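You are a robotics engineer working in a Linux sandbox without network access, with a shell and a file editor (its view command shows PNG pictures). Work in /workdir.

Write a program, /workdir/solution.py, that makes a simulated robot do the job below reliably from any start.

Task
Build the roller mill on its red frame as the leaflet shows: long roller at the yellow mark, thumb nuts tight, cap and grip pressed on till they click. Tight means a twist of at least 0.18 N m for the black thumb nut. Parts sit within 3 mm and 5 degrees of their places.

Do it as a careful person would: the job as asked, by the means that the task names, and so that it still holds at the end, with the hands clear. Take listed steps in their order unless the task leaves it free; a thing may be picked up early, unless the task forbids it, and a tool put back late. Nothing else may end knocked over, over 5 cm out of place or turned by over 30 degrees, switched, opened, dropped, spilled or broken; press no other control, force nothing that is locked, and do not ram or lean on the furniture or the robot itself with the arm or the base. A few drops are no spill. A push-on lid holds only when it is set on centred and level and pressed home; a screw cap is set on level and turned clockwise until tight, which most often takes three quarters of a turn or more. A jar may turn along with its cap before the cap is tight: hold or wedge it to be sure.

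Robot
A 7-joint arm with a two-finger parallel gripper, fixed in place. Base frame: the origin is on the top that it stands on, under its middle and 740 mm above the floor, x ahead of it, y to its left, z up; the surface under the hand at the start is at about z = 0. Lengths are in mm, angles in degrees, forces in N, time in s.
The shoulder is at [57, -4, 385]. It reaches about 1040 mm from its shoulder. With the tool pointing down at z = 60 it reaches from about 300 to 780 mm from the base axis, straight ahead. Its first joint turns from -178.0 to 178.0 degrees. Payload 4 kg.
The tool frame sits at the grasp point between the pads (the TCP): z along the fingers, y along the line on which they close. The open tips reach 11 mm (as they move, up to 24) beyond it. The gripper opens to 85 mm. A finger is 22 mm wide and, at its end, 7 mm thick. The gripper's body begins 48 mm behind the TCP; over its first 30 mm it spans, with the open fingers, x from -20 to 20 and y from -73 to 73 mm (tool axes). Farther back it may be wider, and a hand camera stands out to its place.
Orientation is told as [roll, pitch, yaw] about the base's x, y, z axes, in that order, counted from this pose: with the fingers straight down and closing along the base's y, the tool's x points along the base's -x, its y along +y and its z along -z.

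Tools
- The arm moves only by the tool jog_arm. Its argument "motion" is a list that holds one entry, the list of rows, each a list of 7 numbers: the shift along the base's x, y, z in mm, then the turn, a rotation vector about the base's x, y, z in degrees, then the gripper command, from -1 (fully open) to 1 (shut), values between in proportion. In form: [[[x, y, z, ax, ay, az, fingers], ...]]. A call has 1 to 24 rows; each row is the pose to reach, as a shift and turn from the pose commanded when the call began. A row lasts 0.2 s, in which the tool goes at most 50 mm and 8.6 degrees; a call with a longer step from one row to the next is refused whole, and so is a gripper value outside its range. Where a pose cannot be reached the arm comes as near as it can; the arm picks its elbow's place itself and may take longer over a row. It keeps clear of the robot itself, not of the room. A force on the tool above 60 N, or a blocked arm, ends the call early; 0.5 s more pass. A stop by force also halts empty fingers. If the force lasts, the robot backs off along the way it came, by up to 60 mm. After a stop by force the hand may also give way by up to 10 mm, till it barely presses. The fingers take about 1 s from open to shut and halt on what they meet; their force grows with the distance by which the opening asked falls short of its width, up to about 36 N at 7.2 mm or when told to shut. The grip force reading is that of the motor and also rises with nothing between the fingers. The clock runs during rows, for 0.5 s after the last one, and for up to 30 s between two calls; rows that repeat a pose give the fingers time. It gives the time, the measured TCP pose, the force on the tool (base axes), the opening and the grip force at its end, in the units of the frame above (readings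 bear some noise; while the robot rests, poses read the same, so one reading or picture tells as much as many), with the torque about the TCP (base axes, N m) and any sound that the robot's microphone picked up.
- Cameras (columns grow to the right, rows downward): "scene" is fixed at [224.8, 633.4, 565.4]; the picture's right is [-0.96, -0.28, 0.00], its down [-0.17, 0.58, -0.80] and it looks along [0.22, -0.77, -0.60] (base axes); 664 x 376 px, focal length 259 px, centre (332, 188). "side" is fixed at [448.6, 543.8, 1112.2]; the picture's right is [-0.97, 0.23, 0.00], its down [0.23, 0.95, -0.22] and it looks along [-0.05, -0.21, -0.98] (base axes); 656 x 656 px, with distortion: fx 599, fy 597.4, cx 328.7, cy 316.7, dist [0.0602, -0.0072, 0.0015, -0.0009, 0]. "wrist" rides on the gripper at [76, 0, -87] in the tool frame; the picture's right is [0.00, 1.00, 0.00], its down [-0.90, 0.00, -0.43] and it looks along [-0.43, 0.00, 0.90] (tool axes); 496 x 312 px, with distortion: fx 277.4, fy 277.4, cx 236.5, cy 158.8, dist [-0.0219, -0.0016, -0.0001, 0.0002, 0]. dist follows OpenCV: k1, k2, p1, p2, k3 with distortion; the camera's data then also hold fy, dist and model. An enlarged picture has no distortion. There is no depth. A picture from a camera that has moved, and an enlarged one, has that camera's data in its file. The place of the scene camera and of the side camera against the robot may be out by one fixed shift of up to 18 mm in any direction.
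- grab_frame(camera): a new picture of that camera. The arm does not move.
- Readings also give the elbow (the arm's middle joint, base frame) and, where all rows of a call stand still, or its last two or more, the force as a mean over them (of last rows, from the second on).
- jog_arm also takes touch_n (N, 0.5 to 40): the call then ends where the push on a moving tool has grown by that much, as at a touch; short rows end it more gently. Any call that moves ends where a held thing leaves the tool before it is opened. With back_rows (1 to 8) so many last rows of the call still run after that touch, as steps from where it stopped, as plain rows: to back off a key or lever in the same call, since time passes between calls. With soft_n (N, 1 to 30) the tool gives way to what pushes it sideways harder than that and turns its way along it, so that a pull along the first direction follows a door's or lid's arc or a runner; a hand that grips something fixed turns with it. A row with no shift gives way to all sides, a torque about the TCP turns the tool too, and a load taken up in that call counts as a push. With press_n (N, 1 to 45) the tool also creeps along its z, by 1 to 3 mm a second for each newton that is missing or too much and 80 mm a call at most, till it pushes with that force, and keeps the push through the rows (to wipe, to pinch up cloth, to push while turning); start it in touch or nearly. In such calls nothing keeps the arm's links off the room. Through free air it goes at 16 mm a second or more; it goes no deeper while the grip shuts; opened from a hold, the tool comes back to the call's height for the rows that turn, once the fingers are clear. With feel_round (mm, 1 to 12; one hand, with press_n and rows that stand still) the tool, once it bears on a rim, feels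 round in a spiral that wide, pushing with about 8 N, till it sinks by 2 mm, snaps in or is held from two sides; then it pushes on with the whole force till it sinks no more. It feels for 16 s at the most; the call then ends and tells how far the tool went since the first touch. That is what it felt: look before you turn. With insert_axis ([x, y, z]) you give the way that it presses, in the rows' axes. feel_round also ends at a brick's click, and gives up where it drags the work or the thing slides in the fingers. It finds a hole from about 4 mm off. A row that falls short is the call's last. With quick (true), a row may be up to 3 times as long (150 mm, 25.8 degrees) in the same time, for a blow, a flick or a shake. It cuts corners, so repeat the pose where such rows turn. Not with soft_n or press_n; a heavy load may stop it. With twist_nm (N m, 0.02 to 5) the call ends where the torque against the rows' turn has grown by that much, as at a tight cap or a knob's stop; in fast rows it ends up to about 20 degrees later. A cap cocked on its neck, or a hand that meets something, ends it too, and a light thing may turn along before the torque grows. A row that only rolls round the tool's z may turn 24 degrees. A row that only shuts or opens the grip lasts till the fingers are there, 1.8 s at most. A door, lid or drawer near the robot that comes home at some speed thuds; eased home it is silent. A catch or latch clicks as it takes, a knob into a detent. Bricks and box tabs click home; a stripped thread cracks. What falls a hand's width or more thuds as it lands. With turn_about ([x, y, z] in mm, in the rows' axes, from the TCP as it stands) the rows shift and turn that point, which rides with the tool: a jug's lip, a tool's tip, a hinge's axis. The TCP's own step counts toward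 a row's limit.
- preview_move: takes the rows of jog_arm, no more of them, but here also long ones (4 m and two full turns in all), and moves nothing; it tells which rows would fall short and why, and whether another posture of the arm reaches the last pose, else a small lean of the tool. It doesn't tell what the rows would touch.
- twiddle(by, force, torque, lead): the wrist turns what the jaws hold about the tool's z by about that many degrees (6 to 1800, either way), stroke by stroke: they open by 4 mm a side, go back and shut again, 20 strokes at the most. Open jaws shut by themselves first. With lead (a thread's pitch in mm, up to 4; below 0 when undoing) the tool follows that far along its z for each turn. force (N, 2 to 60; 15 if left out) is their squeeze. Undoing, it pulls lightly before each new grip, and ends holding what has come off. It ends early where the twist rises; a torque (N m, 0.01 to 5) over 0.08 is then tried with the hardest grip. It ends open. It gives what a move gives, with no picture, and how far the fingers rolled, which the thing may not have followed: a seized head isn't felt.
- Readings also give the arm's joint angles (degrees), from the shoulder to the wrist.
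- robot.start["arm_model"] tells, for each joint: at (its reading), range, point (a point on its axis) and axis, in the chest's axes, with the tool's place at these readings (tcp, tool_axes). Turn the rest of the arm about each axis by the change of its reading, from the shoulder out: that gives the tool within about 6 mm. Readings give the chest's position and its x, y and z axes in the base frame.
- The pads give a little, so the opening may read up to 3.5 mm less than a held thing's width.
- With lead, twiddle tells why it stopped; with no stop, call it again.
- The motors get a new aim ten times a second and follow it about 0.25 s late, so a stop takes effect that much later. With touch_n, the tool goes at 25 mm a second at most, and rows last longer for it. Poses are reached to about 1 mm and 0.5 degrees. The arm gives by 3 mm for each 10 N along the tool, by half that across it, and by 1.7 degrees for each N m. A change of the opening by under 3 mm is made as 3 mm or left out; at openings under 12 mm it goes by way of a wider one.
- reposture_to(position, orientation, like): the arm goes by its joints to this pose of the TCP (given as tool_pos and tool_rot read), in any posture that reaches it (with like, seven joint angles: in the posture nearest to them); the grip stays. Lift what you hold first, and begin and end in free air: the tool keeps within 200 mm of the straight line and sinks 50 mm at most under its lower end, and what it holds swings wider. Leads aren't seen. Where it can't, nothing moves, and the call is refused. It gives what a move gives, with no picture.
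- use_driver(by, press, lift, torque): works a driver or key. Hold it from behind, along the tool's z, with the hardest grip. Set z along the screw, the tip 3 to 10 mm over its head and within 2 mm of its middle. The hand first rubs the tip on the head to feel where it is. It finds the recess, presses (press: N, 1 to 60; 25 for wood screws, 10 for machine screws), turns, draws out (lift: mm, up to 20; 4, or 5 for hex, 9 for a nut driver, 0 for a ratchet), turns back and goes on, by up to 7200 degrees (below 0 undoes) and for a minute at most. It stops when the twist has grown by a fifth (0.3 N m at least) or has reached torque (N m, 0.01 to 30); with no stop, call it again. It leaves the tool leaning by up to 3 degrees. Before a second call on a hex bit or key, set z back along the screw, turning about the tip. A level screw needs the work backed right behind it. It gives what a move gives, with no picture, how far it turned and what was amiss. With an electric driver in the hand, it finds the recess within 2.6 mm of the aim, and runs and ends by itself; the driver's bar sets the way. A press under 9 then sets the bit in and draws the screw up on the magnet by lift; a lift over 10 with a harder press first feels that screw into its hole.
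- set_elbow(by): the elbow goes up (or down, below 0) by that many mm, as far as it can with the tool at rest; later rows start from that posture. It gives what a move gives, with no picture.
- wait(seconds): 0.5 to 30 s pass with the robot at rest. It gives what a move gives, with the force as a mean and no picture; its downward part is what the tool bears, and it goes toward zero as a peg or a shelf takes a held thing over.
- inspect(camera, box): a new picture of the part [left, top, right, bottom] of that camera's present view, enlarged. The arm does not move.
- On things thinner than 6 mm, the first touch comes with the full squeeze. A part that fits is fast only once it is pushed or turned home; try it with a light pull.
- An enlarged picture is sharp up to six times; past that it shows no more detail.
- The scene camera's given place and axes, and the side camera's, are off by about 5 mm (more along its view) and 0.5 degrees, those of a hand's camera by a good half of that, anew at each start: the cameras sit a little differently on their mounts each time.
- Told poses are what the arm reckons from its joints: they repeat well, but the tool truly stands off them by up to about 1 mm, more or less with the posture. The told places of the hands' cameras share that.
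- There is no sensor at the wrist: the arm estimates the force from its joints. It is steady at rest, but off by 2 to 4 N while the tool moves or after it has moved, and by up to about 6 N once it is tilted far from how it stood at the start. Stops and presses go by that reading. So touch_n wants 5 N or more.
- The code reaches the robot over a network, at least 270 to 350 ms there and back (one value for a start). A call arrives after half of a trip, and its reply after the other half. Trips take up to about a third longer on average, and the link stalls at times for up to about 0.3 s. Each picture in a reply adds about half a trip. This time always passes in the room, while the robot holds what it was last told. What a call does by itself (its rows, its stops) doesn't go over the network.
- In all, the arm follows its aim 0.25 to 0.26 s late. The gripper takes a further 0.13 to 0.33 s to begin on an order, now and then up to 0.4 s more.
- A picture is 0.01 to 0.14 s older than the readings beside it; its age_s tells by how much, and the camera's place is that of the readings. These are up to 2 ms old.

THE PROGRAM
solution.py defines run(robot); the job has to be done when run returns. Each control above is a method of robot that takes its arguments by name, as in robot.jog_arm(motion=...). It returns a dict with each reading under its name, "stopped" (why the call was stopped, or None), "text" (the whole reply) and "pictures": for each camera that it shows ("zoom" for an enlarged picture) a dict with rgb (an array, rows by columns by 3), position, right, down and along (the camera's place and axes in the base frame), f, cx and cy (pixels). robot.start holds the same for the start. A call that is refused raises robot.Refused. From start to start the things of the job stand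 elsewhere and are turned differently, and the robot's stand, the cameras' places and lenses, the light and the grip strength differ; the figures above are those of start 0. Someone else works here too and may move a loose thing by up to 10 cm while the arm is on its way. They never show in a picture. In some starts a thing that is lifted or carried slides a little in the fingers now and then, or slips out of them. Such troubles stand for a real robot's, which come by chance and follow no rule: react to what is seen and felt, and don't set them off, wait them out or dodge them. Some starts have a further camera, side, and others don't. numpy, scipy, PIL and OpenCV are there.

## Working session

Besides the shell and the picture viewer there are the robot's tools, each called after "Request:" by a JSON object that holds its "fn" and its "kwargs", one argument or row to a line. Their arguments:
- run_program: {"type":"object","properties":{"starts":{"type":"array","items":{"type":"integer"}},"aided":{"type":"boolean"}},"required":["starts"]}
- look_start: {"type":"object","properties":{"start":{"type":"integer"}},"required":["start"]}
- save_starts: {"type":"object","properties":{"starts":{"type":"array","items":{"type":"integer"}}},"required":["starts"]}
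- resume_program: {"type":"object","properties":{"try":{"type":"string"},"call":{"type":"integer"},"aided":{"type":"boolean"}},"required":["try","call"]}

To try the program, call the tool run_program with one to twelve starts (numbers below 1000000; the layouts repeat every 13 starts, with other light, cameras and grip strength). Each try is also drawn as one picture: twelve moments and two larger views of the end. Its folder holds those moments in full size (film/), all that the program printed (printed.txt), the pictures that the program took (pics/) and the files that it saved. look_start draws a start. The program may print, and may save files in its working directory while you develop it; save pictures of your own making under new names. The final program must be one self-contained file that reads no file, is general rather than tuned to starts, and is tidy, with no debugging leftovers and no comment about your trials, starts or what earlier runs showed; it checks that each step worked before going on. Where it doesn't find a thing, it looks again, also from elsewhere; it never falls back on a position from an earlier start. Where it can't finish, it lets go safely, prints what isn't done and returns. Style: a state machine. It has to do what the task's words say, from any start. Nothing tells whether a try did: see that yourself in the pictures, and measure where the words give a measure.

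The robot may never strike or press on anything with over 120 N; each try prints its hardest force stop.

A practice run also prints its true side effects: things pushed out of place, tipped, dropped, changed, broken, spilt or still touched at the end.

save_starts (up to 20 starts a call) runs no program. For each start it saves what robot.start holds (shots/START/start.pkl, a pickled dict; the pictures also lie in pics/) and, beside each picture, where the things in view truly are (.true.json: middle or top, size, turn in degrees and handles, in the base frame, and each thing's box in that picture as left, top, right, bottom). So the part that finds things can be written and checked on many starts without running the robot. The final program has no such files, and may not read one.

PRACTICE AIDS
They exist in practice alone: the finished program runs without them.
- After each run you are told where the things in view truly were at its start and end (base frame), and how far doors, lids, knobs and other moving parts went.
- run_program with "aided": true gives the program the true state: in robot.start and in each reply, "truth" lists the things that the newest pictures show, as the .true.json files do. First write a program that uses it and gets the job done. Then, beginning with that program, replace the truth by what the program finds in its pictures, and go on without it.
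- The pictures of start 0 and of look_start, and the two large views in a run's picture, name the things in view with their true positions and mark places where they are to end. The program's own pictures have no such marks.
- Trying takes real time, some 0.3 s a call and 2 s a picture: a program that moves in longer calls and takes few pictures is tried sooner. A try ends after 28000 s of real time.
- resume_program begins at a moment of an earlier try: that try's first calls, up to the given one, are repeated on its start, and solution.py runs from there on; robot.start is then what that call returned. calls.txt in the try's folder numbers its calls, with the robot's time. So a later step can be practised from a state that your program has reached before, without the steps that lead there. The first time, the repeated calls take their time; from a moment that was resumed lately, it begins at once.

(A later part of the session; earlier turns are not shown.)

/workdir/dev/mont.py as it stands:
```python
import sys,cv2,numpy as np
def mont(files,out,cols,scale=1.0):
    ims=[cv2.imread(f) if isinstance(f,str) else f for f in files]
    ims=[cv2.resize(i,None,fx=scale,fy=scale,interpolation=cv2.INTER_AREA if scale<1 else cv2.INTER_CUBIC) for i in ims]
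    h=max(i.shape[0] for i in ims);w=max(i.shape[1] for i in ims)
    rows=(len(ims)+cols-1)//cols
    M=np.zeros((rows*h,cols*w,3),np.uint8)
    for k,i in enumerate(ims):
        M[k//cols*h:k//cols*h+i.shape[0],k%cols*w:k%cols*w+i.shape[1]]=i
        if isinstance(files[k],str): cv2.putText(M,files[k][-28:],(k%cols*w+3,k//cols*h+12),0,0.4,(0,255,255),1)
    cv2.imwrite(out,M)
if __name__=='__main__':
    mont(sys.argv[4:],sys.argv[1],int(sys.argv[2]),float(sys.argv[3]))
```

```bash
cd /workdir && cat src/i_* src/j_* src/k_*
```

```text
# ---------------------------------------------------------------- planning holds and ways

TOUCH_ROOM = 0.8  # the least room between the hand and what it is not to touch
MOST_LEAN = 60


@dataclass
class Reach:
    """A pose of the hand at a thing, and the pose in free air from which it goes there in a straight line."""
    pose: np.ndarray
    gate: np.ndarray
    joints: np.ndarray  # at the gate
    opening: float


@dataclass
class Move:
    """How a thing is taken, and where it is put down for a new hold if it can't go straight to its seat."""
    thing: Thing
    width: float
    reach: Reach
    way_out: np.ndarray
    stage: list = None


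@lru_cache(maxsize=None)
def holds(kind, lean, upright):
    """The ways to hold a kind with the tool at this lean to its axis, as (cost, its pose in the tool, width)."""
    found = []
    sine, cosine = abs(heading(lean)[1::-1])
    for number, (x, low, high, width) in enumerate(kind.pinches):
        if kind.balance and not upright and not low < kind.balance < high:
            continue
        contact = np.linspace((x, 0, low), (x, 0, high), 30)
        for aside, deeper in product((0, -3, 3, -6, 6, -8.5, 8.5), (-4, -3, -2, -1, 0, 1.5, 3, 4.5, 6, 8)):
            depth = cosine * (high - low) / 2 + deeper
            tool = shift(*contact.mean(0)) @ hand_turn(0, lean) @ shift(aside, 0, depth - tip(width))
            across, _, along = apply(inverse(tool), contact).T
            share = np.mean((abs(across) < 10.5) & (along < tip(width) + 0.01 - 2.5 * sine))
            if share * (high - low) >= min(0.45 * (high - low), 12):
                hands = [(round(width + 1.5), 0), (round(width + 10), 0), (round(width + 10), 8), (round(width + 10), 20)]
                points = np.vstack([fingers(gap).skin - UP * back for gap, back in hands])
                if kind.shape.distance(apply(tool, points)).min() > 0.4:
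                    cost = 0.25 * abs(deeper - 6 * sine) + 0.08 * abs(aside) + 3 * (1 - share) + 1.2 * min(number, 1)
                    found.append((cost, inverse(tool), width))
    return sorted(found, key=lambda hold: hold[0])


def alike(kind, pose):
    """The poses in which a thing looks the same and can be held across."""
    level = abs(pose[2, 2]) > 0.95
    period = kind.period if kind.period in (180, 360) else 15 if level else 180
    return np.array([pose @ spin(z=turn) for turn in range(0, 360, period)])


def lowest_tip(hand, width):
    return apply(hand, [(x, y, tip(width)) for x in (-11, 11) for y in (-width / 2, width / 2)])[:, 2].min()


class Planner:
    def __init__(self, world):
        self.world = world
        self.wary = 0.0  # the extra room left to loose things
        self.taken = ()  # the thing that the plan is about
        self.takings = {}  # what has been worked out for it

    def gate(self, pose, way, points, least, thing, passing):
        """The first pose along this way at which the points are in free air, if the passing ones touch nothing."""
        for distance in np.arange(6, 220, 6.0):
            moved = shift(*way * distance) @ pose
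            if distance >= least and self.world.clearance(apply(moved, points), thing) >= FREE_AIR:
                return moved
            if self.world.clearance(apply(moved, passing), self.taken, self.wary, TOUCH_ROOM) < TOUCH_ROOM:
                return None
        return None

    def fits(self, pose, gaps):
        return all(self.world.clearance(apply(pose, hand_points(round(gap))[::every]), self.taken, self.wary, TOUCH_ROOM) >= TOUCH_ROOM
                   for every, gap in product((13, 1), gaps))

    def taking(self, thing, poses, width):
        """The easiest of these poses at which the hand can take the thing: (reach, way out), or None."""
        costs = easiness(poses)
        poses = [pose for pose in poses[np.argsort(costs)[:np.isfinite(costs).sum()]] if self.fits(pose, (width + 8, width))]
        for opening, pose in product((width + 13, width + 8), poses[:6]):
            if not self.fits(pose, (opening,)):
                continue
            fingers_open, fingers_shut = hand_points(round(opening)), hand_points(round(width))
            gate = self.gate(pose, -pose[:3, 2], fingers_open, 48, (), fingers_open)
            load = apply(inverse(pose) @ thing.pose, thing.kind.shape.skin)
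            loaded = np.vstack([fingers_shut, load])
            socketed = thing.corners[:, 2].min() > 25
            ways = [UP] + [unit(UP + heading(a)) for a in range(0, 360, 45) if not socketed]
            for way in ways if gate is not None else ():
                way_out = self.gate(pose, way, loaded, 24, self.taken, fingers_shut if socketed else loaded)
                joints = None if way_out is None else self.world.posture(gate, pose, way_out)
                if joints is not None:
                    return Reach(pose, gate, joints, opening), way_out
        return None

    def placing(self, thing, hold, width, targets, height, turn=0.0):
        """The easiest way to put a held thing at one of the targets from this height above it, or None.

        The fingers let go a little above the target where they need the room; turn is how far the hand must be free to turn.
        """
        self.taken = (thing,)
        poses = np.array(targets) @ inverse(hold)
        costs = easiness(poses) + easiness(shift(z=height) @ poses)
        loaded = np.vstack([hand_points(round(width)), apply(hold, thing.kind.shape.skin)])

        def turned(k, above):
            return [turned_about(shift(z=above) @ poses[k], targets[k][:3, 3], spin(z=angle))
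                    for angle in sorted({0, -turn, -turn / 2, turn / 2, turn}, key=abs)]

        roomy = (k for k in np.argsort(costs)[:np.isfinite(costs).sum()]
                 if all(self.fits(pose, (width + 6,)) for pose in turned(k, 4.5)))
        for above, opening, k in product((0, 1, 2.5, 4.5), (width + 10, width + 6), islice(roomy, 8)):
            sweep = turned(k, above)
            if all(self.fits(pose, (opening, width)) for pose in sweep):
                gate = self.gate(sweep[0], UP, loaded, height - above, self.taken, hand_points(round(opening)))
                joints = None if gate is None else self.world.posture(gate, *sweep)
                if joints is not None:
                    return Reach(sweep[0], gate, joints, opening)
        return None

    def move(self, thing, targets, height, most_lean, turn=0.0):
        """A way to take a thing that also serves to put it at one of the targets, or None."""
        self.taken = (thing,)
        sources, options = alike(thing.kind, thing.pose), []
        for lean, flip in product(np.arange(-180, 180, 7.5), (0, 180) if thing.kind.period in (180, 360) else (0,)):
            at_source, at_target = (np.degrees(np.arccos(-(np.array(poses) @ spin(z=flip) @ hand_turn(0, lean))[:, 2, 2].round(6)))
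                                    for poses in (sources, targets))
            if at_source.min() > MOST_LEAN or at_target.min() > most_lean:
                continue
            usable = []
            for cost, hold, width in holds(thing.kind, lean, thing.tilt < 15 and targets[0][2, 2] > 0.95):
                hold = hold @ spin(z=flip)
                poses = sources[at_source <= MOST_LEAN] @ inverse(hold)
                fall = max(0, 1 - lowest_tip(targets[np.argmin(at_target)] @ inverse(hold), width))
                if lowest_tip(poses[0], width) > self.world.level(thing.middle) + 1.25 and fall < 4:
                    usable.append((cost + fall / 2 + at_source.min() / 15 + at_target.min() / 15, poses, hold, width))
            ease = easiness(usable[0][1]).min() if usable else np.inf
            options += [(cost + ease, *rest) for cost, *rest in usable[:4] + usable[4:20:3] if np.isfinite(ease)]
        for _, poses, hold, width in sorted(options, key=lambda option: option[0]):
            key = self.wary, poses.tobytes()
            if key not in self.takings:
                self.takings[key] = self.taking(thing, poses, width)
            taking = self.takings[key]
            if taking and self.placing(thing, hold, width, targets, height, turn):
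                return Move(thing, width, *taking)
        return None

    def free_spots(self, thing):
        """Places on the bare table with room round them, where the arm works easily."""
        spots = np.array([heading(a) * radius for a, radius in product(range(-90, 100, 4), range(400, 640, 30))])
        spots = spots[self.world.inside_table(spots) > 70]
        room = np.array([self.world.clearance(spot + [(0, 0, 1.0), (0, 0, 15.0), (0, 0, 60.0)], (thing,), 0, 110, False)
                         for spot in spots])
        chosen = []
        for k in np.argsort(norm(spots - thing.middle) / 30 - room):
            if room[k] > 0.5 * thing.kind.size[:2].max() + 25 and all(norm(spots[k] - spot) > 70 for spot in chosen):
                chosen.append(spots[k])
        return chosen[:4]

    def stages(self, thing):
        """Sets of poses in which a thing can be put down on the table, the most upright first."""
        tilts = [tilt for tilt in (0, 90) if tilt in (0, *thing.kind.tilts) or thing.kind is BUSH]
        for tilt, self.wary, spot in product(tilts[thing.kind is PANEL:], (6.0, 0.0), self.free_spots(thing)):
            yaws = bearing(spot) + np.array([90, 270] if tilt else [0])
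            rests = [shift(*spot) @ spin(z=yaw) @ thing.kind.resting(tilt) for yaw in yaws]
            yield [rest @ spin(z=turn) for rest, turn in product(rests, range(0, 360, 180 if tilt else 30))]

    def plan(self, thing, step, seats):
        """The next move that brings a thing toward its seat, or None."""
        self.takings = {}
        for self.wary in (6.0, 0.0):
            direct = self.move(thing, seats, step.entry + LOOK_HEIGHT, step.most_lean, step.turn)
            if direct:
                return direct
        for stage in self.stages(thing):
            if angle_between(stage[0][:3, 2], UP) < thing.tilt + 20:
                move = self.move(thing, stage, 25, MOST_LEAN)
                if move:
                    move.stage = stage
                    return move
        return None


# ---------------------------------------------------------------- the leaflet's steps

LOOK_HEIGHT = 34.0  # from this far above the mill the camera sees under a held part
CRANK_TURN = 60.0


@dataclass(eq=False)
class Step:
    name: str
    kind: Kind
    at: tuple  # its place on its carrier
    entry: float  # how far above that place it first meets the mill
    carrier: "Step" = None  # the frame if none
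    most_lean: float = 30.0
    turn: float = 0.0  # how far the hand has to turn with it
    thing: Thing = None  # the part, once it is in place


def leaflet_steps():
    def pair(kind, offset, z, entry, **more):
        return [Step(f"{kind.name} at the {side} side", kind, (x, 0, z), entry, **more)
                for side, x in (("marked", offset), ("other", -offset))]

    def on_rollers(name, kind, z, entries, **more):
        return [Step(f"{name} on the {roller.kind.name}", kind, (0, 0, z), entry, roller, **more)
                for roller, entry in zip(rollers, entries)]

    bushes = pair(BUSH, HOLE, 19.5, 10.5)
    rollers = [Step(kind.name, kind, (0, 0, 4), 14, bush) for kind, bush in zip((LONG_ROLLER, SHORT_ROLLER), bushes)]
    crank = Step("crank", CRANK, (0, 0, 120), 18, rollers[0])
    return [*bushes, *pair(PANEL, SLOT, 30, 11.5), *rollers, *on_rollers("washer", WASHER, 74, (64, 45)),
            *pair(TUBE, ROD, 30, 96.3), Step("bearing plate", PLATE, (0, 0, 104), 57.5),
            *on_rollers("upper bush", BUSH, 82, (56, 37)), *pair(NUT, ROD, 116, 10.3, most_lean=1, turn=90),
            *on_rollers("gear", GEAR, 100, (38, 19), most_lean=16, turn=30), crank,
            Step("grip", GRIP, (CRANK_PIN, 0, 9), 27, crank, most_lean=1), Step("cap", CAP, (0, 0, 130), 8, rollers[0], most_lean=1)]


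# ---------------------------------------------------------------- the mill as it grows


class Mill:
    def __init__(self, world, camera, finder):
        self.world, self.camera, self.finder = world, camera, finder
        self.steps = leaflet_steps()

    @property
    def frame(self):
        return self.world.one(FRAME)

    def next_step(self):
        return next((step for step in self.steps if step.thing is None), None)

    def missing(self):
        """The kinds of which too few are known."""
        return [kind for kind in dict.fromkeys(step.kind for step in self.steps)
                if len(self.world.all(kind)) < sum(step.kind is kind for step in self.steps)]

    def carrier(self, step):
        return step.carrier.thing if step.carrier else self.frame

    def seats(self, step):
        """The poses in which a step's part is in place."""
        seat = self.carrier(step).pose @ shift(*step.at) @ spin(z=30 * (step.kind is CRANK))
        if step.kind is CRANK:
            return [min((seat @ spin(z=turn) for turn in range(0, 360, 60)), key=lambda pose: abs(self.crank_error(pose)))]
        return [seat @ spin(z=turn) for turn in range(0, 360, step.kind.period or 15)]

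    def yaw(self, pose):
        return bearing((inverse(self.frame.pose) @ pose)[:3, 0])

    def crank_error(self, pose):
        return wrap(self.yaw(pose) - CRANK_TURN)

    def move_to(self, pose):
        """Corrects the frame's pose, and with it that of all that is built on it."""
        change = pose @ inverse(self.frame.pose)
        for thing in [self.frame] + [step.thing for step in self.steps if step.thing]:
            thing.pose = change @ thing.pose

    def refit(self):
        """Finds the frame anew from where the hand stands, as the arm's own error differs from place to place."""
        view = self.camera.look(self.frame.corners, 8)
        pose, match = locate([view], FRAME.shape, self.frame.pose, (1, 1, 0.7, 0, 0, 0.3), self.world.blockers(self.frame), COARSE[2:])
        note("  frame", view.number, "match", match, "by", (pose - self.frame.pose)[:3, 3], rotvec(pose @ inverse(self.frame.pose)), "z", pose[2, 3])  #D
        if match > 0.25:
            self.move_to(pose)

    def sight(self, step):
        """Looks closely at the hole, slot or pin that takes a step's part."""
        carrier, seat = self.carrier(step), self.seats(step)[0]
        if carrier.kind in SHAFT_ENDS:
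            pose, match = self.finder.shaft_end(carrier, (1, 1, 0, 0, 0, 6))
        else:
            outline = apply(seat, step.kind.corners * (1, 1, 0) + UP * min(step.entry, 126 - seat[2, 3] + 1e3 * (step.kind is GRIP)))
            view = self.camera.look(outline, 8, 7)
            spread = (0.5, 0.5, 0, 0, 0, 2 if carrier.kind is CRANK else 0)
            pose, match = locate([view], carrier.kind.shape, carrier.pose, spread, self.world.blockers(carrier), COARSE[1:])
        note("  sight", len(_LOG["views"]) - 1, carrier.kind.name, "match", match, "by", (pose - carrier.pose)[:3, 3], rotvec(pose @ inverse(carrier.pose)))  #D
        if match > 0.25 and carrier is self.frame:
            self.move_to(pose)
        elif match > 0.25:
            carrier.pose = pose

    def holds(self, step):
        """Whether the picture shows a step's part in its place. Corrects its pose if it is near there."""
        thing = step.thing
        view = self.camera.look(thing.corners, 8)
        shape, blockers = thing.kind.shape, self.world.blockers(thing)
        starts = [thing.pose @ shift(z=high) @ spin(y=lean) for high, lean in ((0, 0), (3, 0), (0, -3), (0, 3))]
        pose, match = max((locate([view], shape, start, (0.5, 0.5, 2, 0.5, 1, 3), blockers, COARSE[1:], start) for start in starts),
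                          key=lambda pair: pair[1])
        off = apply(pose, thing.kind.middle) - thing.middle
        note("  check", view.number, step.name, "match", match, "by", off, rotvec(pose @ inverse(thing.pose)))  #D
        if match < 0.3:
            return False
        if norm(off[:2]) > 1.8 or off[2] > 2.5 or angle_between(pose[:3, 2], UP) > 2.5:
            thing.pose = pose
            return False
        thing.pose = locate([view], shape, thing.pose, (0.5, 0.5, 0, 0, 0, 3), blockers, COARSE[1:])[0]
        return True
```

```bash
cd /workdir && cat src/l_* dev/debug.py dev/lib.py dev/res.py dev/lg dev/ov2.py
```

```text
# ---------------------------------------------------------------- the state machine

SEARCH_HEIGHT = 380.0
TOUCH = 8.0
MOST_TROUBLES = 25


class State(Enum):
    FIND_ROOM = auto()
    FIND_PARTS = auto()
    PLAN = auto()
    TAKE = auto()
    PUT_DOWN = auto()
    FIT = auto()
    CHECK = auto()
    RECOVER = auto()
    FINISH = auto()
    DONE = auto()


class Job:
    def __init__(self, robot):
        self.robot, self.world = robot, World()
        self.arm = Arm(robot, self.world)
        self.camera = Camera(robot, self.arm)
        self.finder = Finder(robot, self.world, self.arm, self.camera)
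        self.mill = Mill(self.world, self.camera, self.finder)
        self.planner = Planner(self.world)
        self.step = self.move = self.focus = None
        self.troubles = 0

    def run(self):
        state = State.FIND_ROOM
        state = restore(self, state)  #D
        while state is not State.DONE:
            note("STATE", state.name, self.step.name if self.step else "")  #D
            mark(self, state)  #D
            try:
                state = getattr(self, state.name.lower())()
            except Trouble as trouble:
                note("TROUBLE", trouble)  #D
                print(f"{self.step.name if self.step else 'Survey'}: {trouble}")
                self.troubles += 1
                state = State.RECOVER if self.troubles < MOST_TROUBLES else State.FINISH

    def find_room(self):
        """Finds the frame, the leaflet and the tray, and calibrates the hand camera."""
        world, finder = self.world, self.finder
        self.arm.line(shift(z=max(0, SEARCH_HEIGHT - self.arm.pose[2, 3])) @ self.arm.aim)
        if not finder.survey(finder.table_in_scene(), lambda view: finder.find_board(FRAME, view), lambda: world.one(FRAME)):
            raise Trouble("the frame was not found")
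        finder.find_leaflet(finder.calibrate())
        self.focus = self.mill.frame.middle
        beside = apply(self.mill.frame.pose, (280, 0, 0))
        if not finder.survey(beside, lambda view: finder.find_board(TRAY, view), lambda: world.one(TRAY)):
            raise Trouble("the tray was not found")
        world.things += [Thing(kind, world.one(TRAY).pose @ shift(*place)) for kind, place in TRAY_PLACES]
        return State.FIND_PARTS

    def find_parts(self):
        """Searches until every part is known, so that none is knocked over unseen."""
        finder, missing = self.finder, self.mill.missing
        if missing():
            self.arm.grip(WIDE_OPEN)
        for slant in (8, 28):
            if not finder.survey(self.focus, lambda view: finder.find_parts(view, missing), lambda: not missing(), slant):
                finder.search_tops(missing)
        self.world.unknown_below = 0.0
        return State.PLAN

    def plan(self):
        """Chooses the part for the next step and the way to take it."""
        self.step = self.mill.next_step()
        if self.step is None:
            return State.FINISH
        seats = self.mill.seats(self.step)
        moves = []
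        for thing in sorted(self.world.loose(self.step.kind), key=lambda thing: (round(thing.tilt / 45), norm(thing.middle - seats[0][:3, 3]))):
            moves.append(self.planner.plan(thing, self.step, seats))
            if moves[-1] and not moves[-1].stage:
                break
        self.move = min(filter(None, moves), key=lambda move: bool(move.stage), default=None)
        if self.move is None:
            print(f"There is no {self.step.kind.name} that the hand can take.")
            return State.FINISH
        note("  plan", self.move.thing.middle, "tilt", self.move.thing.tilt, "lean", angle_between(self.move.reach.pose[:3, 2], -UP), "stage" if self.move.stage else "direct", "wary", self.planner.wary)  #D
        return State.TAKE

    def take(self):
        """Looks at the part from close by, grips it and lifts it."""
        arm, move, thing = self.arm, self.move, self.move.thing
        arm.grip(move.reach.opening)
        if not arm.travel(move.reach.gate, move.reach.joints):
            raise Trouble("there is no free way to the part")
        before = copy(thing)
        if not self.finder.refit(thing):
            self.lose(thing)
            raise Trouble("the part is no longer there")
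        if norm(thing.corners - before.corners).max() > 6:
            return State.PLAN
        change = thing.pose @ inverse(before.pose)
        arm.go(change @ move.reach.gate)
        arm.go(change @ move.reach.pose, 4, touch_n=10)
        arm.grip(0)
        if not move.width - 4.5 < arm.gap < move.width + 2:
            raise Trouble("the fingers did not close on the part")
        hold = inverse(arm.pose) @ thing.pose
        if not thing.kind.period:
            hold = hold @ spin(z=bearing(hold[1, :2]) - 90)
        arm.load, arm.hold = thing, shift(y=-apply(hold, thing.kind.middle)[1]) @ hold
        thing.pose = arm.pose @ arm.hold
        arm.go(change @ move.way_out, 4, touch_n=15)
        self.look_at_load()
        return State.PUT_DOWN if move.stage else State.FIT

    def look_at_load(self):
        """Measures how the part sits in the fingers."""
        if self.arm.gap < self.move.width - 4.5:
            raise Trouble("the part slipped out of the fingers")
        if not self.finder.refit_load():
            raise Trouble("the part can't be made out in the fingers")

    def carry(self, targets, height, turn=0.0):
        """Brings the load over one of the targets; gives the planned reach, or None if this hold serves for none."""
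        arm = self.arm
        reach = self.planner.placing(arm.load, arm.hold, self.move.width, targets, height, turn)
        if reach and not arm.travel(reach.gate, reach.joints):
            raise Trouble("there is no free way for the part")
        return reach

    def let_go(self, reach):
        arm = self.arm
        arm.grip(reach.opening)
        thing, arm.load = arm.load, None
        arm.go(shift(z=reach.gate[2, 3] - arm.aim[2, 3]) @ arm.aim, 4, touch_n=15)
        return thing

    def put_down(self):
        """Sets the part down on the table, to take it again in a better way."""
        arm = self.arm
        for stage in chain(filter(None, [self.move.stage]), self.planner.stages(arm.load)):
            reach = self.carry(stage, 25)
            if reach:
                break
        else:
            raise Trouble("there is no place to put the part down")
        self.look_at_load()
        target = nearest(stage, arm.load.pose)
        arm.go(shift(z=6) @ target @ inverse(arm.hold), 4, touch_n=12)
        arm.line(shift(z=(reach.pose[2, 3] - 0.5) - arm.aim[2, 3]) @ arm.aim, 1, touch_n=6)
        self.let_go(reach).pose = target
        return State.PLAN

    def fit(self):
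        """Carries the part to the mill, lines it up by sight and lowers it into place."""
        arm, mill, step = self.arm, self.mill, self.step
        reach = self.carry(mill.seats(step), step.entry + LOOK_HEIGHT, step.turn)
        if not reach:
            raise Trouble("the part can't be fitted as it is held")
        above = (reach.pose @ arm.hold)[2, 3] - mill.seats(step)[0][2, 3]
        self.look_at_load()
        mill.refit()
        mill.sight(step)
        seat = nearest(mill.seats(step), arm.load.pose)
        arm.settle(shift(z=step.entry + 5) @ seat @ inverse(arm.hold))
        self.camera.look(apply(seat, step.kind.corners * (1, 1, 0) + UP * step.entry), 15)  #D
        if step.kind is NUT:
            self.screw_on(seat)
        elif step.kind in (GRIP, CAP):
            self.press_on(seat)
        elif step.kind is GEAR:
            seat = self.mesh(seat)
        else:
            self.lower(seat, above)
        step.thing = self.let_go(reach)
        step.thing.pose, step.thing.loose = seat, False
        return State.CHECK

    def lower(self, seat, above):
        """Lowers the load till it is this far above its seat, feeling for the way in where it catches."""
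        arm = self.arm
        for _ in range(3):
            arm.line(shift(z=seat[2, 3] + above - arm.load.pose[2, 3]) @ arm.aim, 1.5, touch_n=TOUCH)
            note("  lowered to", arm.load.pose[:3, 3] - seat[:3, 3], "above", above, "F", arm.force)  #D
            if arm.load.pose[2, 3] < seat[2, 3] + above + 1.5:
                return
            arm.jog(np.zeros((2, 6)), press_n=TOUCH, feel_round=3, insert_axis=[0, 0, -1])
            arm.aim = arm.pose
        raise Trouble("the part would not go in")

    def mesh(self, seat):
        """Slips a gear half onto its shaft, turns the shaft by it, and lowers it. Gives its new seat."""
        arm, mill = self.arm, self.mill
        self.lower(seat, 10)
        other = next((step.thing for step in mill.steps if step.kind is GEAR and step.thing), None)
        if other:
            turn = wrap(15 - mill.yaw(other.pose) - mill.yaw(seat), 30)
        else:
            turn = wrap(CRANK_TURN - 30 - mill.yaw(seat), 60)
        note("  turn gear by", turn)  #D
        arm.go(turned_about(arm.aim, seat[:3, 3], spin(z=turn)), 2)
        seat = seat @ spin(z=turn)
        roller = mill.carrier(self.step)
        roller.pose = roller.pose @ spin(z=turn)
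        self.lower(seat, 0)
        return seat

    def screw_on(self, seat):
        arm = self.arm
        arm.line(shift(z=-14) @ arm.aim, 0.7, touch_n=6)
        note("  nut rests at", arm.load.pose[:3, 3] - seat[:3, 3])  #D
        for _ in range(4):
            arm.read(self.robot.twiddle(by=1800, force=20, torque=0.3, lead=1.25))
            arm.aim = arm.pose
            note("  nut now at", arm.load.pose[:3, 3] - seat[:3, 3], arm.text[-400:])  #D
            self.camera.look(apply(seat, NUT.corners), 15)  #D
            if "twist" in arm.text or "tight" in arm.text:
                break

    def press_on(self, seat):
        arm = self.arm
        arm.heard_click = False
        arm.line(shift(z=seat[2, 3] - arm.load.pose[2, 3]) @ arm.aim, 1, touch_n=6)
        for force in (15, 25, 35):
            if not arm.heard_click:
                arm.jog(np.zeros((10, 6)), press_n=force)
                note("  pressed", force, arm.load.pose[:3, 3] - seat[:3, 3], arm.heard_click)  #D
        arm.aim = arm.pose
        arm.jog(np.zeros((1, 6)))

    def check(self):
        """Makes sure by sight that the part is in place; if not, it counts as loose again."""
        step = self.step
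        if not self.mill.holds(step):
            step.thing.loose, step.thing = True, None
            raise Trouble("the part does not sit in its place")
        return State.PLAN

    def lose(self, thing):
        self.world.things.remove(thing)
        self.world.unknown_below = thing.kind.size.max() + 30
        self.focus = thing.middle

    def back_off(self):
        """Lifts the hand, and what it holds, into free air."""
        arm = self.arm
        for _ in range(20):
            if self.world.clearance(apply(arm.pose, arm.outline()), (arm.load,)) >= FREE_AIR:
                return
            way = UP if arm.load or arm.pose[2, 3] > 100 else -arm.pose[:3, 2]
            arm.line(shift(*way * 15) @ arm.aim, 4, touch_n=20)

    def recover(self):
        """Gets the hand clear after a trouble, and goes on from what is still known."""
        arm = self.arm
        if arm.load and arm.gap < self.move.width - 4.5:
            self.lose(arm.load)
            arm.load = None
        elif not arm.load and arm.opening == 0:
            arm.grip(self.move.reach.opening)
        self.back_off()
        if arm.load:
            self.move.stage = None
            return State.FIT if self.troubles % 3 else State.PUT_DOWN
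        if not self.world.one(TRAY):
            return State.FIND_ROOM
        return State.FIND_PARTS

    def finish(self):
        self.camera.look()  #D
        undone = [step.name for step in self.mill.steps if step.thing is None]
        print("Not done: " + ", ".join(undone) if undone else "The mill is built.")
        return State.DONE


def nearest(poses, pose):
    return min(poses, key=lambda each: norm(rotvec(each @ inverse(pose))) + norm((each - pose)[:2, 3]))


def run(robot):
    robot = Counted(robot)  #D
    Job(robot).run()
import pickle, time, re
np.set_printoptions(precision=2, suppress=True, linewidth=190)
_LOG = dict(file=None, views=[], t0=time.time())


def note(*a):
    if _LOG["file"] is None:
        _LOG["file"] = open("log.txt", "w")
    print(f"[{time.time() - _LOG['t0']:.0f}]", *[round(float(x), 2) if isinstance(x, (float, np.floating)) else x for x in a], file=_LOG["file"], flush=True)


def extra(text):
    known = ("t:", "tool_", "wrist_force", "moment", "finger_gap", "grip_force", "joint angles", "elbow", "chest", "joints allow", "mean force", "stopped:", "picture", "zoom")
    return " | ".join(l for l in text.split("\n") if l.strip() and not l.strip().startswith(known))[:400]


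def keep(view, arm):
    view.number = len(_LOG["views"])
    _LOG["views"].append(1)
    ok, png = cv2.imencode(".png", view.rgb.astype(np.uint8))
    state = [(t.kind.name, t.pose, t.loose) for t in arm.world.things]
    with open("views.pkl", "ab") as f:
        pickle.dump(dict(png=png, given=view.given, told=view.told, pose=view.pose, f=view.focal, c=view.centre, gap=arm.gap, hand=arm.pose, state=state,
                         joints=arm.joints, table=arm.world.table, below=arm.world.unknown_below, load=arm.load.kind.name if arm.load else None, hold=arm.hold), f)


def mark(job, state):
    w = job.world
    idx = lambda t: None if t is None or t not in w.things else w.things.index(t)
    d = dict(state=state.name, things=[(t.kind.name, t.pose, t.loose) for t in w.things], table=w.table, below=w.unknown_below,
             steps=[idx(s.thing) for s in job.mill.steps], correction=job.camera.correction, mount=job.camera.mount, blue=job.finder.blue,
             calls=_LOG.get("calls", 0), lens=_LOG["lens"], step=job.mill.next_step().name if job.mill.next_step() else "",  hand=job.arm.pose, aim=job.arm.aim, opening=job.arm.opening, joints=job.arm.joints, gap=job.arm.gap, focus=job.focus)
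    with open("marks.pkl", "ab") as f:
        pickle.dump(d, f)


RESUME = None


class Counted:
    def __init__(self, robot):
        self._robot, self.start, self.Refused = robot, dict(robot.start), robot.Refused
        if RESUME:
            _LOG["calls"] = RESUME["calls"]
            self.start["pictures"] = {"wrist": dict(RESUME["lens"], rgb=np.zeros((312, 496, 3), np.uint8))}
        _LOG["lens"] = {k: v for k, v in self.start["pictures"]["wrist"].items() if k != "rgb"}

    def __getattr__(self, name):
        def call(**kw):
            _LOG["calls"] = _LOG.get("calls", 0) + 1
            return getattr(self._robot, name)(**kw)
        return call


def restore(job, state):
    d = RESUME
    if not d:
        return state
    kinds = {k.name: k for k in globals().values() if isinstance(k, Kind)}
    w = job.world
    w.things = [Thing(kinds[n], p, l) for n, p, l in d["things"]]
    w.add_table(d["table"])
    w.unknown_below = d["below"]
    for s, i in zip(job.mill.steps, d["steps"]):
        s.thing = None if i is None else w.things[i]
    job.camera.correction, job.camera.mount, job.finder.blue, job.focus = d["correction"], d["mount"], d["blue"], d["focus"]
    job.arm.aim, job.arm.opening = d["aim"], d["opening"]
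    return State[d["state"]]


import os,sys,glob,pickle
os.environ.setdefault('OMP_NUM_THREADS','1')
sys.path.insert(0,'/workdir/dev')
from mont import mont
_fs=sorted(glob.glob('/workdir/src/[a-z]_*.py'))
import dataclasses
for _f in _fs[:1]+['/workdir/dev/debug.py']+_fs[1:]: exec(compile(open(_f).read(),_f,'exec'))
def note(*a):
    if os.environ.get('V'): print(*[round(float(x),2) if isinstance(x,(float,np.floating)) else x for x in a])
def keep(*a): pass
KINDS={k.name:k for k in list(globals().values()) if isinstance(k,Kind)}
def rundir(n): return sorted(glob.glob(f"/workdir/runs/{int(str(n).split(chr(95))[0]):03d}_start{str(n).split(chr(95))[1] if chr(95) in str(n) else chr(42)}"))[0]
def load(n):
    out=[]
    with open(rundir(n)+'/views.pkl','rb') as f:
        while True:
            try: d=pickle.load(f)
            except EOFError: break
            t=d['told']
            v=View(dict(rgb=cv2.imdecode(d['png'],1),right=t[:3,0],down=t[:3,1],along=t[:3,2],position=t[:3,3],f=d['f'],cx=d['c'][0]+.5,cy=d['c'][1]+.5),None,inverse(t)@d['pose'])
            v.hand=[(fingers(round(d['gap'],1)),d['hand'])]; v.d=d; v.number=len(out); out.append(v)
    return out
def world_of(v):
    w=World(); w.things=[Thing(KINDS[n],p,l) for n,p,l in v.d['state']]; w.unknown_below=v.d.get('below',290); w.add_table(v.d.get('table',np.array([[-263,-173,0],[829,-173,0],[829,420,0],[-263,420,0.]]))); return w
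def bgr(v): return np.clip(v.rgb,0,255).astype(np.uint8)[...,::-1].copy()
def draw(view,shape,T,sc=1,im=None,col=(0,255,0),blockers=()):
    if im is None: im=cv2.resize(bgr(view),None,fx=sc,fy=sc,interpolation=cv2.INTER_CUBIC)
    _,px,_=seen_edges(view,shape,inverse(view.pose)@T,blockers)
    for u,v in px: cv2.circle(im,(int(((u+.5)*sc-.5)*16),int(((v+.5)*sc-.5)*16)),6,col,-1,cv2.LINE_AA,4)
    return im
def label(im,t): cv2.putText(im,str(t),(3,14),0,0.5,(0,255,255),1); return im

class FakeRobot:
    class Refused(Exception): pass
    def __init__(s,start): s.start=start
def fake(v,start=0):
    rb=FakeRobot(pickle.load(open(f'/workdir/shots/{start}/start.pkl','rb'))); w=world_of(v); arm=Arm(rb,w); cam=Camera(rb,arm)
    arm.pose=arm.aim=v.d['hand']; arm.gap=v.d['gap']; arm.joints=v.d.get('joints',postures(arm.pose[None],0)[0][0]); cam.correction=inverse(v.told)@v.pose
    return rb,w,arm,cam
# res.py RUN_START [index]: lists the PLAN marks, or builds a solution that resumes at one
import sys,pickle,glob,base64,subprocess
a=sys.argv[1].split('_'); d=glob.glob(f'/workdir/runs/{int(a[0]):03d}_start{a[1]}*')[0]
M=[]
with open(d+'/marks.pkl','rb') as f:
    while True:
        try: M.append(pickle.load(f))
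        except EOFError: break
if len(sys.argv)<3:
    print(' | '.join(f"{i}:{m['step']}@{m['calls']}" for i,m in enumerate(M) if m['state']=='PLAN'))
else:
    m=M[int(sys.argv[2])]
    open('/tmp/res.py','w').write('import base64\nRESUME = pickle.loads(base64.b64decode(%r))\n'%base64.b64encode(pickle.dumps(m)))
    subprocess.run(['./build.sh','/tmp/res.py']+sys.argv[3:]); print('try',d.split('/')[-1],'call',m['calls'],m['state'],m['step'])
#!/bin/bash
# lg RUN_START [pattern] : the log without readings
d=$(ls -d /workdir/runs/$(printf %03d ${1%_*})_start${1#*_})
grep -v "   read" $d/log.txt | grep -vE "${2:-identify|travel|found|ends|mounting|pads|board|close|leaflet}" | cut -c1-${W:-190}
# overlay of the state as it was just after the picture had been used (that of the next picture, moved with the hand for a load)
exec(open('dev/lib.py').read())
V=load(sys.argv[1]); idx=eval(sys.argv[2]); ims=[]; sc=float(sys.argv[4]) if len(sys.argv)>4 else 1
for i in idx:
    if i>=len(V): continue
    v=V[i]; n=V[min(i+1,len(V)-1)]; w=world_of(n)
    if n.d['load']:
        t=min(w.things,key=lambda t:norm((t.pose-n.d['hand']@n.d['hold']).ravel()))
        t.pose=v.d['hand']@n.d['hold']
    im=cv2.resize(bgr(v),None,fx=sc,fy=sc,interpolation=cv2.INTER_CUBIC if sc>1 else cv2.INTER_AREA)
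    if len(sys.argv)<=5:
        for t in w.things:
            if t.kind is not STAND: draw(v,t.kind.shape,t.pose,sc,im,(0,255,0),w.blockers(t))
    ims.append(label(im,v.number))
mont(ims,'view/a.png',int(sys.argv[3]))
```

```bash
cd /workdir && grep -n "thumb nut at the marked" runs/021_start1/log.txt | head -3; awk '/STATE FIT thumb nut at the marked/{f=1} f{print; n++} n>75{exit}' runs/021_start1/log.txt | cut -c1-420
```

```text
801:[484] STATE TAKE thumb nut at the marked side
814:[491] STATE FIT thumb nut at the marked side
893:[597] STATE CHECK thumb nut at the marked side
[491] STATE FIT thumb nut at the marked side
[491]   travel 3 legs to [456.77 220.39 192.87] [ 29.24  34.64   0.   102.07   0.4   43.46   0.5 ] room 14.0
[493]    read 1252.0 [295.7 315.2 249.8] F [ 1.2  0.7 -0.5] gap 27.6  
[494]    read 1255.7 [456.9 220.7 250. ] F [-0.7  1.2  0.6] gap 27.6  
[495]    read 1257.2 [456.4 220.6 192.3] F [0.7 0.5 1. ] gap 27.6  
[495]    read 1258.6 [456.7 220.7 192.7] F [0.6 0.5 0.9] gap 27.6  
[496]   load 173 thumb nut match 0.62 by [-0.04 -0.01  0.05] [ 0.15  0.13 -0.  ] gap 27.6 F 0.9
[496]   frame 174 match 0.8 by [0.35 0.46 0.33] [ 0.   -0.   -0.07] z -0.03
[497]   sight 175 frame match 0.77 by [-0.08 -0.1  -0.  ] [0. 0. 0.]
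[498]    read 1263.5 [456.7 220.7 160.7] F [0.5 0.1 2.5] gap 27.6  
[498]    read 1264.9 [456.9 220.8 161.1] F [0.5 0.1 2.4] gap 27.6  
[498]     settle [ 0.19 -0.05 -0.55] [-0.19 -0.11 -0.04]
[499]    read 1266.2 [456.7 220.8 159.8] F [0.5 0.4 1.7] gap 27.6  
[499]    read 1267.7 [456.9 220.9 160. ] F [0.5 0.2 1.6] gap 27.6  
[499]     settle [ 0.19 -0.15  0.55] [ 0.36  0.33 -0.05]
[500]    read 1269.2 [457.4 220.9 160.8] F [0.6 0.2 1. ] gap 27.6  
[501]    read 1270.6 [457.3 220.9 160.7] F [0.6 0.3 1. ] gap 27.6  
[502]    read 1274.9 [457.2 220.6 152.8] F [0.8 0.2 1.4] gap 27.2 stopped in row 13: the force on the tool changed by as much as was asked; the commanded pose now lies on the row's line, as far along as the tool got stopped in row 13: the force on the tool changed by as much as was asked; the commanded pose now lies on the row's line, as far along as the tool got
[502]   nut rests at [ 0.05 -0.06  7.55]
[526]    read 1339.5 [456.  220.2 150. ] F [0.3 0.  0.9] gap 41.2  fingers rolled: 930.0 | strokes: 6
[526]   nut now at [-1.37  0.02  4.75] l_pos: [456.0, 220.2, 150.0]
tool_rot: [0.7, 0.7, -0.1]
wrist_force: [0.3, 0.0, 0.9]
mean force: [0.46, -0.18, 0.89]
moment: [-0.12, 0.11, -0.07]
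finger_gap: 41.2
grip_force: 0.1
joint angles: [59.3, 47.6, 49.3, 105.2, -47.5, 50.9, -166.5]
elbow: [227.1, 266.0, 665.1]
chest position: [-0.0, 0.0, 384.6]
chest axes: [[1.0, 0.0, 0.0], [0.0, 1.0, 0.0], [0.0, 0.0, 1.0]]
fingers rolled: 930.0
strokes: 6
[526]    read 1340.9 [456.  220.2 150.1] F [ 0.4 -0.1  0.9] gap 41.2  
[550]    read 1402.1 [456.4 219.8 147.5] F [ 0.5 -0.4  0.2] gap 41.2  fingers rolled: 720.0 | strokes: 5
[550]   nut now at [-0.66 -0.13  2.25] ool_pos: [456.4, 219.8, 147.5]
tool_rot: [1.2, 0.1, -0.4]
wrist_force: [0.5, -0.4, 0.2]
mean force: [0.26, -0.38, 0.3]
moment: [-0.05, 0.14, 0.0]
finger_gap: 41.2
grip_force: 0.0
joint angles: [58.9, 47.3, 48.5, 106.1, -48.2, 49.4, -166.0]
elbow: [228.1, 262.9, 667.2]
chest position: [-0.0, 0.0, 384.6]
chest axes: [[1.0, 0.0, 0.0], [0.0, 1.0, 0.0], [0.0, 0.0, 1.0]]
fingers rolled: 720.0
strokes: 5
[550]    read 1403.5 [456.4 219.8 147.5] F [ 0.2 -0.3  0.4] gap 41.2  
[584]    read 1459.7 [456.4 220.1 146.6] F [-0.6 -1.1  0.3] gap 41.2 the twist at the wrist rose to the torque asked for fingers rolled: 502.0 | strokes: 5
[584]   nut now at [-0.4   0.01  1.35] ce: [-0.6, -1.1, 0.3]
mean force: [-0.45, -1.26, 0.32]
moment: [-0.13, -0.15, -0.08]
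finger_gap: 41.2
grip_force: 0.0
joint angles: [50.1, 42.3, 32.6, 105.9, -34.4, 41.2, -113.1]
elbow: [248.1, 215.2, 694.0]
chest position: [-0.0, 0.0, 384.6]
chest axes: [[1.0, 0.0, 0.0], [0.0, 1.0, 0.0], [0.0, 0.0, 1.0]]
fingers rolled: 502.0
strokes: 5
stopped: the twist at the wrist rose to the torque asked for
[585]    read 1461.1 [456.4 220.1 146.6] F [-0.4 -1.1  0.2] gap 41.2  
[595]    read 1475.0 [456.2 219.8 146.5] F [ 1.1 -0.9  0.9] gap 41.2 the twist at the wrist rose to the torque asked for fingers rolled: 1.0 | strokes: 2
[595]   nut now at [-0.58 -0.42  1.25] st_force: [1.1, -0.9, 0.9]
mean force: [0.94, -0.95, 0.97]
moment: [-0.1, 0.21, -0.04]
finger_gap: 41.2
grip_force: 0.0
joint angles: [50.8, 42.6, 33.7, 106.0, -35.1, 41.5, -116.0]
elbow: [246.2, 219.1, 692.1]
chest position: [-0.0, 0.0, 384.6]
chest axes: [[1.0, 0.0, 0.0], [0.0, 1.0, 0.0], [0.0, 0.0, 1.0]]
fingers rolled: 1.0
strokes: 2
stopped: the twist at the wrist rose to the torque asked for
```

View /workdir/start0/pics/000_scene.png

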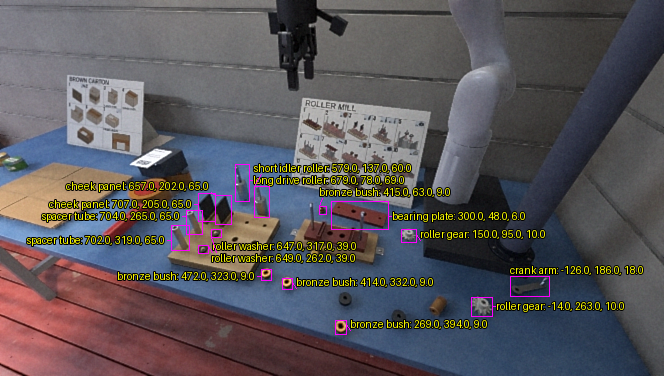

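```bash
cd /workdir && awk '/STATE CHECK thumb nut at the marked/{f=1} f{print; n++} n>230{exit}' runs/021_start1/log.txt | grep -E "^\[" | grep -vE "   read.*gap [0-9.]+  $" | cut -c1-210 | head -120; grep -A12 "nut now at" runs/021_start1/log.txt | grep "joint angles"
```

```text
[597] STATE CHECK thumb nut at the marked side
[598]   check 181 thumb nut at the marked side match 0.63 by [-0.31 -0.06 -1.02] [ 0.41 -0.47  0.02]
[598] STATE PLAN thumb nut at the marked side
[598]   plan [245.09 384.43   8.09] tilt 0.0 lean 0.0 direct wary 6.0
[598] STATE TAKE thumb nut at the other side
[599]   travel 3 legs to [245.09 384.43  76.82] [ 64.29  46.28   0.   110.78  -0.    22.94 -49.29] room 14.0
[602]   refit 182 thumb nut match 0.63 by [0.01 0.   0.  ] [-0.  0. -0.]
[606]   load 183 thumb nut match 0.65 by [-0.06  0.01  0.12] [0.22 0.16 0.  ] gap 28.0 F -1.2
[606] STATE FIT thumb nut at the other side
[606]   travel 1 legs to [325.12 220.67 193.  ] [ 39.84  24.7    0.   122.66   0.14  32.71 -25.  ] room 14.0
[608]   load 184 thumb nut match 0.65 by [-0.04 -0.02  0.03] [ 0.09 -0.06 -0.  ] gap 28.0 F 0.1
[608]   frame 185 match 0.86 by [-0.17  0.14  0.13] [-0.   -0.   -0.01] z 0.1
[609]   sight 186 frame match 0.43 by [-0.24 -0.12  0.  ] [ 0.  0. -0.]
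[610]     settle [ 0.01  0.03 -0.13] [-0.21  0.03  0.04]
[610]     settle [ 0.01  0.03 -0.13] [-0.21  0.03  0.04]
[612]    read 1522.1 [324.7 220.6 152.5] F [ 0.  -0.5  2.7] gap 28.0 stopped in row 13: the force on the tool changed by as much as was asked; the commanded pose now lies on the row's line, as far along as the 
[612]   nut rests at [ 0.02 -0.07  7.25]
[634]    read 1586.7 [324.3 219.9 149.4] F [-0.2 -0.2  0.5] gap 41.6  fingers rolled: 920.0 | strokes: 6
[634]   nut now at [-0.35 -0.38  4.15] pos: [324.3, 219.9, 149.4]
[656]    read 1649.8 [324.6 220.  147.1] F [-0.2 -1.6  0.1] gap 41.6  fingers rolled: 720.0 | strokes: 5
[656]   nut now at [ 0.03 -0.59  1.85] pos: [324.6, 220.0, 147.1]
[695]    read 1717.1 [324.7 220.  145. ] F [1.6 0.2 0.7] gap 41.2 the twist at the wrist rose to the torque asked for fingers rolled: 553.0 | strokes: 6
[695]   nut now at [ 0.18 -0.42 -0.25] st_force: [1.6, 0.2, 0.7]
[707]    read 1731.7 [324.7 220.  144.9] F [0.1 0.3 0.3] gap 41.2 the twist at the wrist rose to the torque asked for fingers rolled: 1.0 | strokes: 2
[707]   nut now at [ 0.15 -0.51 -0.35] rist_force: [0.1, 0.3, 0.3]
[709] STATE CHECK thumb nut at the other side
[710]   check 192 thumb nut at the other side match 0.63 by [-0.09 -0.2  -0.99] [ 0.1   0.45 -0.02]
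[710] STATE PLAN thumb nut at the other side
[710]   plan [416.18 386.73   9.98] tilt 0.0 lean 7.5 direct wary 6.0
[710] STATE TAKE gear on the long roller
[711]   travel 1 legs to [419.52 391.45  81.65] [47.94 56.98  0.   78.93  1.11 51.55  5.94] room 14.0
[713]   refit 193 gear match 0.8 by [-0.23  0.16  0.01] [ 0. -0. -0.]
[717]   load 194 gear match 0.69 by [-0.08  0.   -0.08] [ 0.22 -0.13 -0.08] gap 16.8 F -1.0
[717] STATE FIT gear on the long roller
[717]   travel 2 legs to [406.48 220.71 229.86] [ 31.79  30.86   0.   100.85  -1.14  55.65  -9.1 ] room 14.0
[720]   load 195 gear match 0.59 by [-0.02 -0.02 -0.01] [ 0.14 -0.01  0.09] gap 16.8 F 0.7
[721]   frame 196 match 0.84 by [ 0.39  0.03 -0.27] [ 0.   -0.    0.03] z -0.17
[722]   sight 197 long roller match 0.75 by [ 0.18 -0.1   0.  ] [ 0.    0.   -2.38]
[724]     settle [ 0.18 -0.02 -0.34] [ 0.03  0.04 -0.1 ]
[725]     settle [ 0.18 -0.02 -0.24] [ 0.03  0.04 -0.1 ]
[729]   lowered to [ 0.35  0.1  10.33] above 10 F [-1.3 -0.6  1.1]
[729]   turn gear by 10.17
[733]   lowered to [0.26 0.19 1.53] above 0 F [-0.5 -0.7  4.1]
[749]    read 1798.1 [406.7 218.9 158.1] F [1.2 1.2 1.2] gap 16.8 stopped in row 2: it sank and bears again, or is held from two sides; the commanded pose is now the measured one the tool went since the first t
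[751]   lowered to [ 0.03 -1.2   0.34] above 0 F [1.4 1.6 0.8]
[753] STATE CHECK gear on the long roller
[754]   check 199 gear on the long roller match 0.71 by [ 0.43  0.1  -0.12] [-0.15  0.2  -0.17]
[754] STATE PLAN gear on the long roller
[754]   plan [ 63.76 306.75  10.04] tilt 0.0 lean 7.5 direct wary 6.0
[754] STATE TAKE gear on the short roller
[754]   travel 1 legs to [ 61.14 311.9   81.71] [ 71.34  46.39 -30.   125.74  53.26  30.62 -28.08] room 14.0
[756]   refit 200 gear match 0.78 by [-0.55  0.5  -0.  ] [ 0.  0. -0.]
[760]   load 201 gear match 0.69 by [-0.03 -0.01  0.18] [-0.04 -0.15 -0.07] gap 19.6 F -1.9
[760] STATE FIT gear on the short roller
[760]   travel 2 legs to [373.36 220.09 212.88] [ 30.25  27.83   0.   110.92  -8.35  45.52 -49.72] room 14.0
[764]   load 202 gear match 0.65 by [-0.08 -0.02  0.18] [0.03 0.15 0.07] gap 19.6 F 0.5
[765]   frame 203 match 0.83 by [-0.07 -0.59 -0.44] [ 0.   -0.   -0.07] z -0.61
[765]   sight 204 short roller match 0.71 by [0.16 0.28 0.  ] [0.   0.   0.27]
[767]     settle [0.09 0.1  0.04] [-0.06  0.03  0.22]
[767]     settle [0.09 0.1  0.04] [-0.06  0.03  0.22]
[768]   lowered to [ 0.03  0.33 10.43] above 10 F [-0.1  0.5  1.4]
[768]   turn gear by 10.44
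[771]    read 1848.0 [373.8 219.7 166.6] F [-0.1 -0.1  0.5] gap 19.6 stopped in row 5: the force on the tool changed by as much as was asked; the commanded pose now lies on the row's line, as far along as the t
[771]   lowered to [0.25 0.1  8.43] above 0 F [-0.1 -0.1  0.5]
[783]    read 1857.2 [371.9 220.6 158.3] F [ 0.2 -1.2  1.1] gap 19.6 stopped in row 2: it sank and bears again, or is held from two sides; the commanded pose is now the measured one the tool went since the firs
[783]   lowered to [-1.5   1.16  0.03] above 0 F [ 0.2 -1.1  1.1]
[785] STATE CHECK gear on the short roller
[786]   check 206 gear on the short roller match 0.8 by [-0.82  0.59 -0.4 ] [-0.1 -0.   0.6]
[786] STATE PLAN gear on the short roller
[787]   plan [175.28 252.54  18.02] tilt 0.0 lean 7.5 direct wary 6.0
[787] STATE TAKE crank
[787]   travel 2 legs to [144.78 307.3   74.55] [ 39.87  62.49 -60.   125.67  76.15  57.18 147.21] room 14.0
[792]   refit 207 crank match 0.82 by [-0.57 -1.    0.  ] [ 0.    0.   -0.13]
[794] TROUBLE the fingers did not close on the part
[794] STATE RECOVER crank
[795] STATE FIND_PARTS crank
[795] STATE PLAN crank
[795]   plan [174.71 251.54  18.02] tilt 0.0 lean 7.5 direct wary 6.0
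[795] STATE TAKE crank
[796]   travel 1 legs to [144.33 306.37  74.55] [ 39.88  62.47 -60.   125.84  76.21  57.12 146.9 ] room 14.0
[797]   refit 208 crank match 0.81 by [ 0.18  0.05 -0.  ] [ 0.   -0.   -0.05]
[799]    read 1908.8 [147.7 300.7  26.8] F [1.2 0.3 0.3] gap 0.0 stopped in row 2: the held thing left the tool; the commanded pose is now the measured one stopped in row 2: the held thing left the tool; the co
[799] TROUBLE the fingers did not close on the part
[799] STATE RECOVER crank
[800] STATE FIND_PARTS crank
[800] STATE PLAN crank
[800]   plan [174.9  251.59  18.02] tilt 0.0 lean 7.5 direct wary 6.0
[800] STATE TAKE crank
[801]   travel 1 legs to [144.57 306.46  74.55] [ 39.84  62.47 -60.   125.82  76.2   57.13 146.91] room 14.0
[802]   refit 209 crank match 0.82 by [ 1.42 -1.32 -0.  ] [ 0.    0.   -2.82]
[804] TROUBLE the fingers did not close on the part
[804] STATE RECOVER crank
joint angles: [59.3, 47.6, 49.3, 105.2, -47.5, 50.9, -166.5]
joint angles: [58.9, 47.3, 48.5, 106.1, -48.2, 49.4, -166.0]
joint angles: [50.1, 42.3, 32.6, 105.9, -34.4, 41.2, -113.1]
joint angles: [50.8, 42.6, 33.7, 106.0, -35.1, 41.5, -116.0]
joint angles: [75.9, 40.0, 53.1, 126.8, -54.6, 40.4, -169.0]
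joint angles: [76.6, 40.9, 53.7, 126.5, -54.7, 40.7, -169.7]
joint angles: [48.1, 31.5, 11.4, 126.0, -15.1, 23.3, -51.9]
joint angles: [49.2, 31.6, 12.9, 125.9, -16.6, 23.7, -55.0]
```

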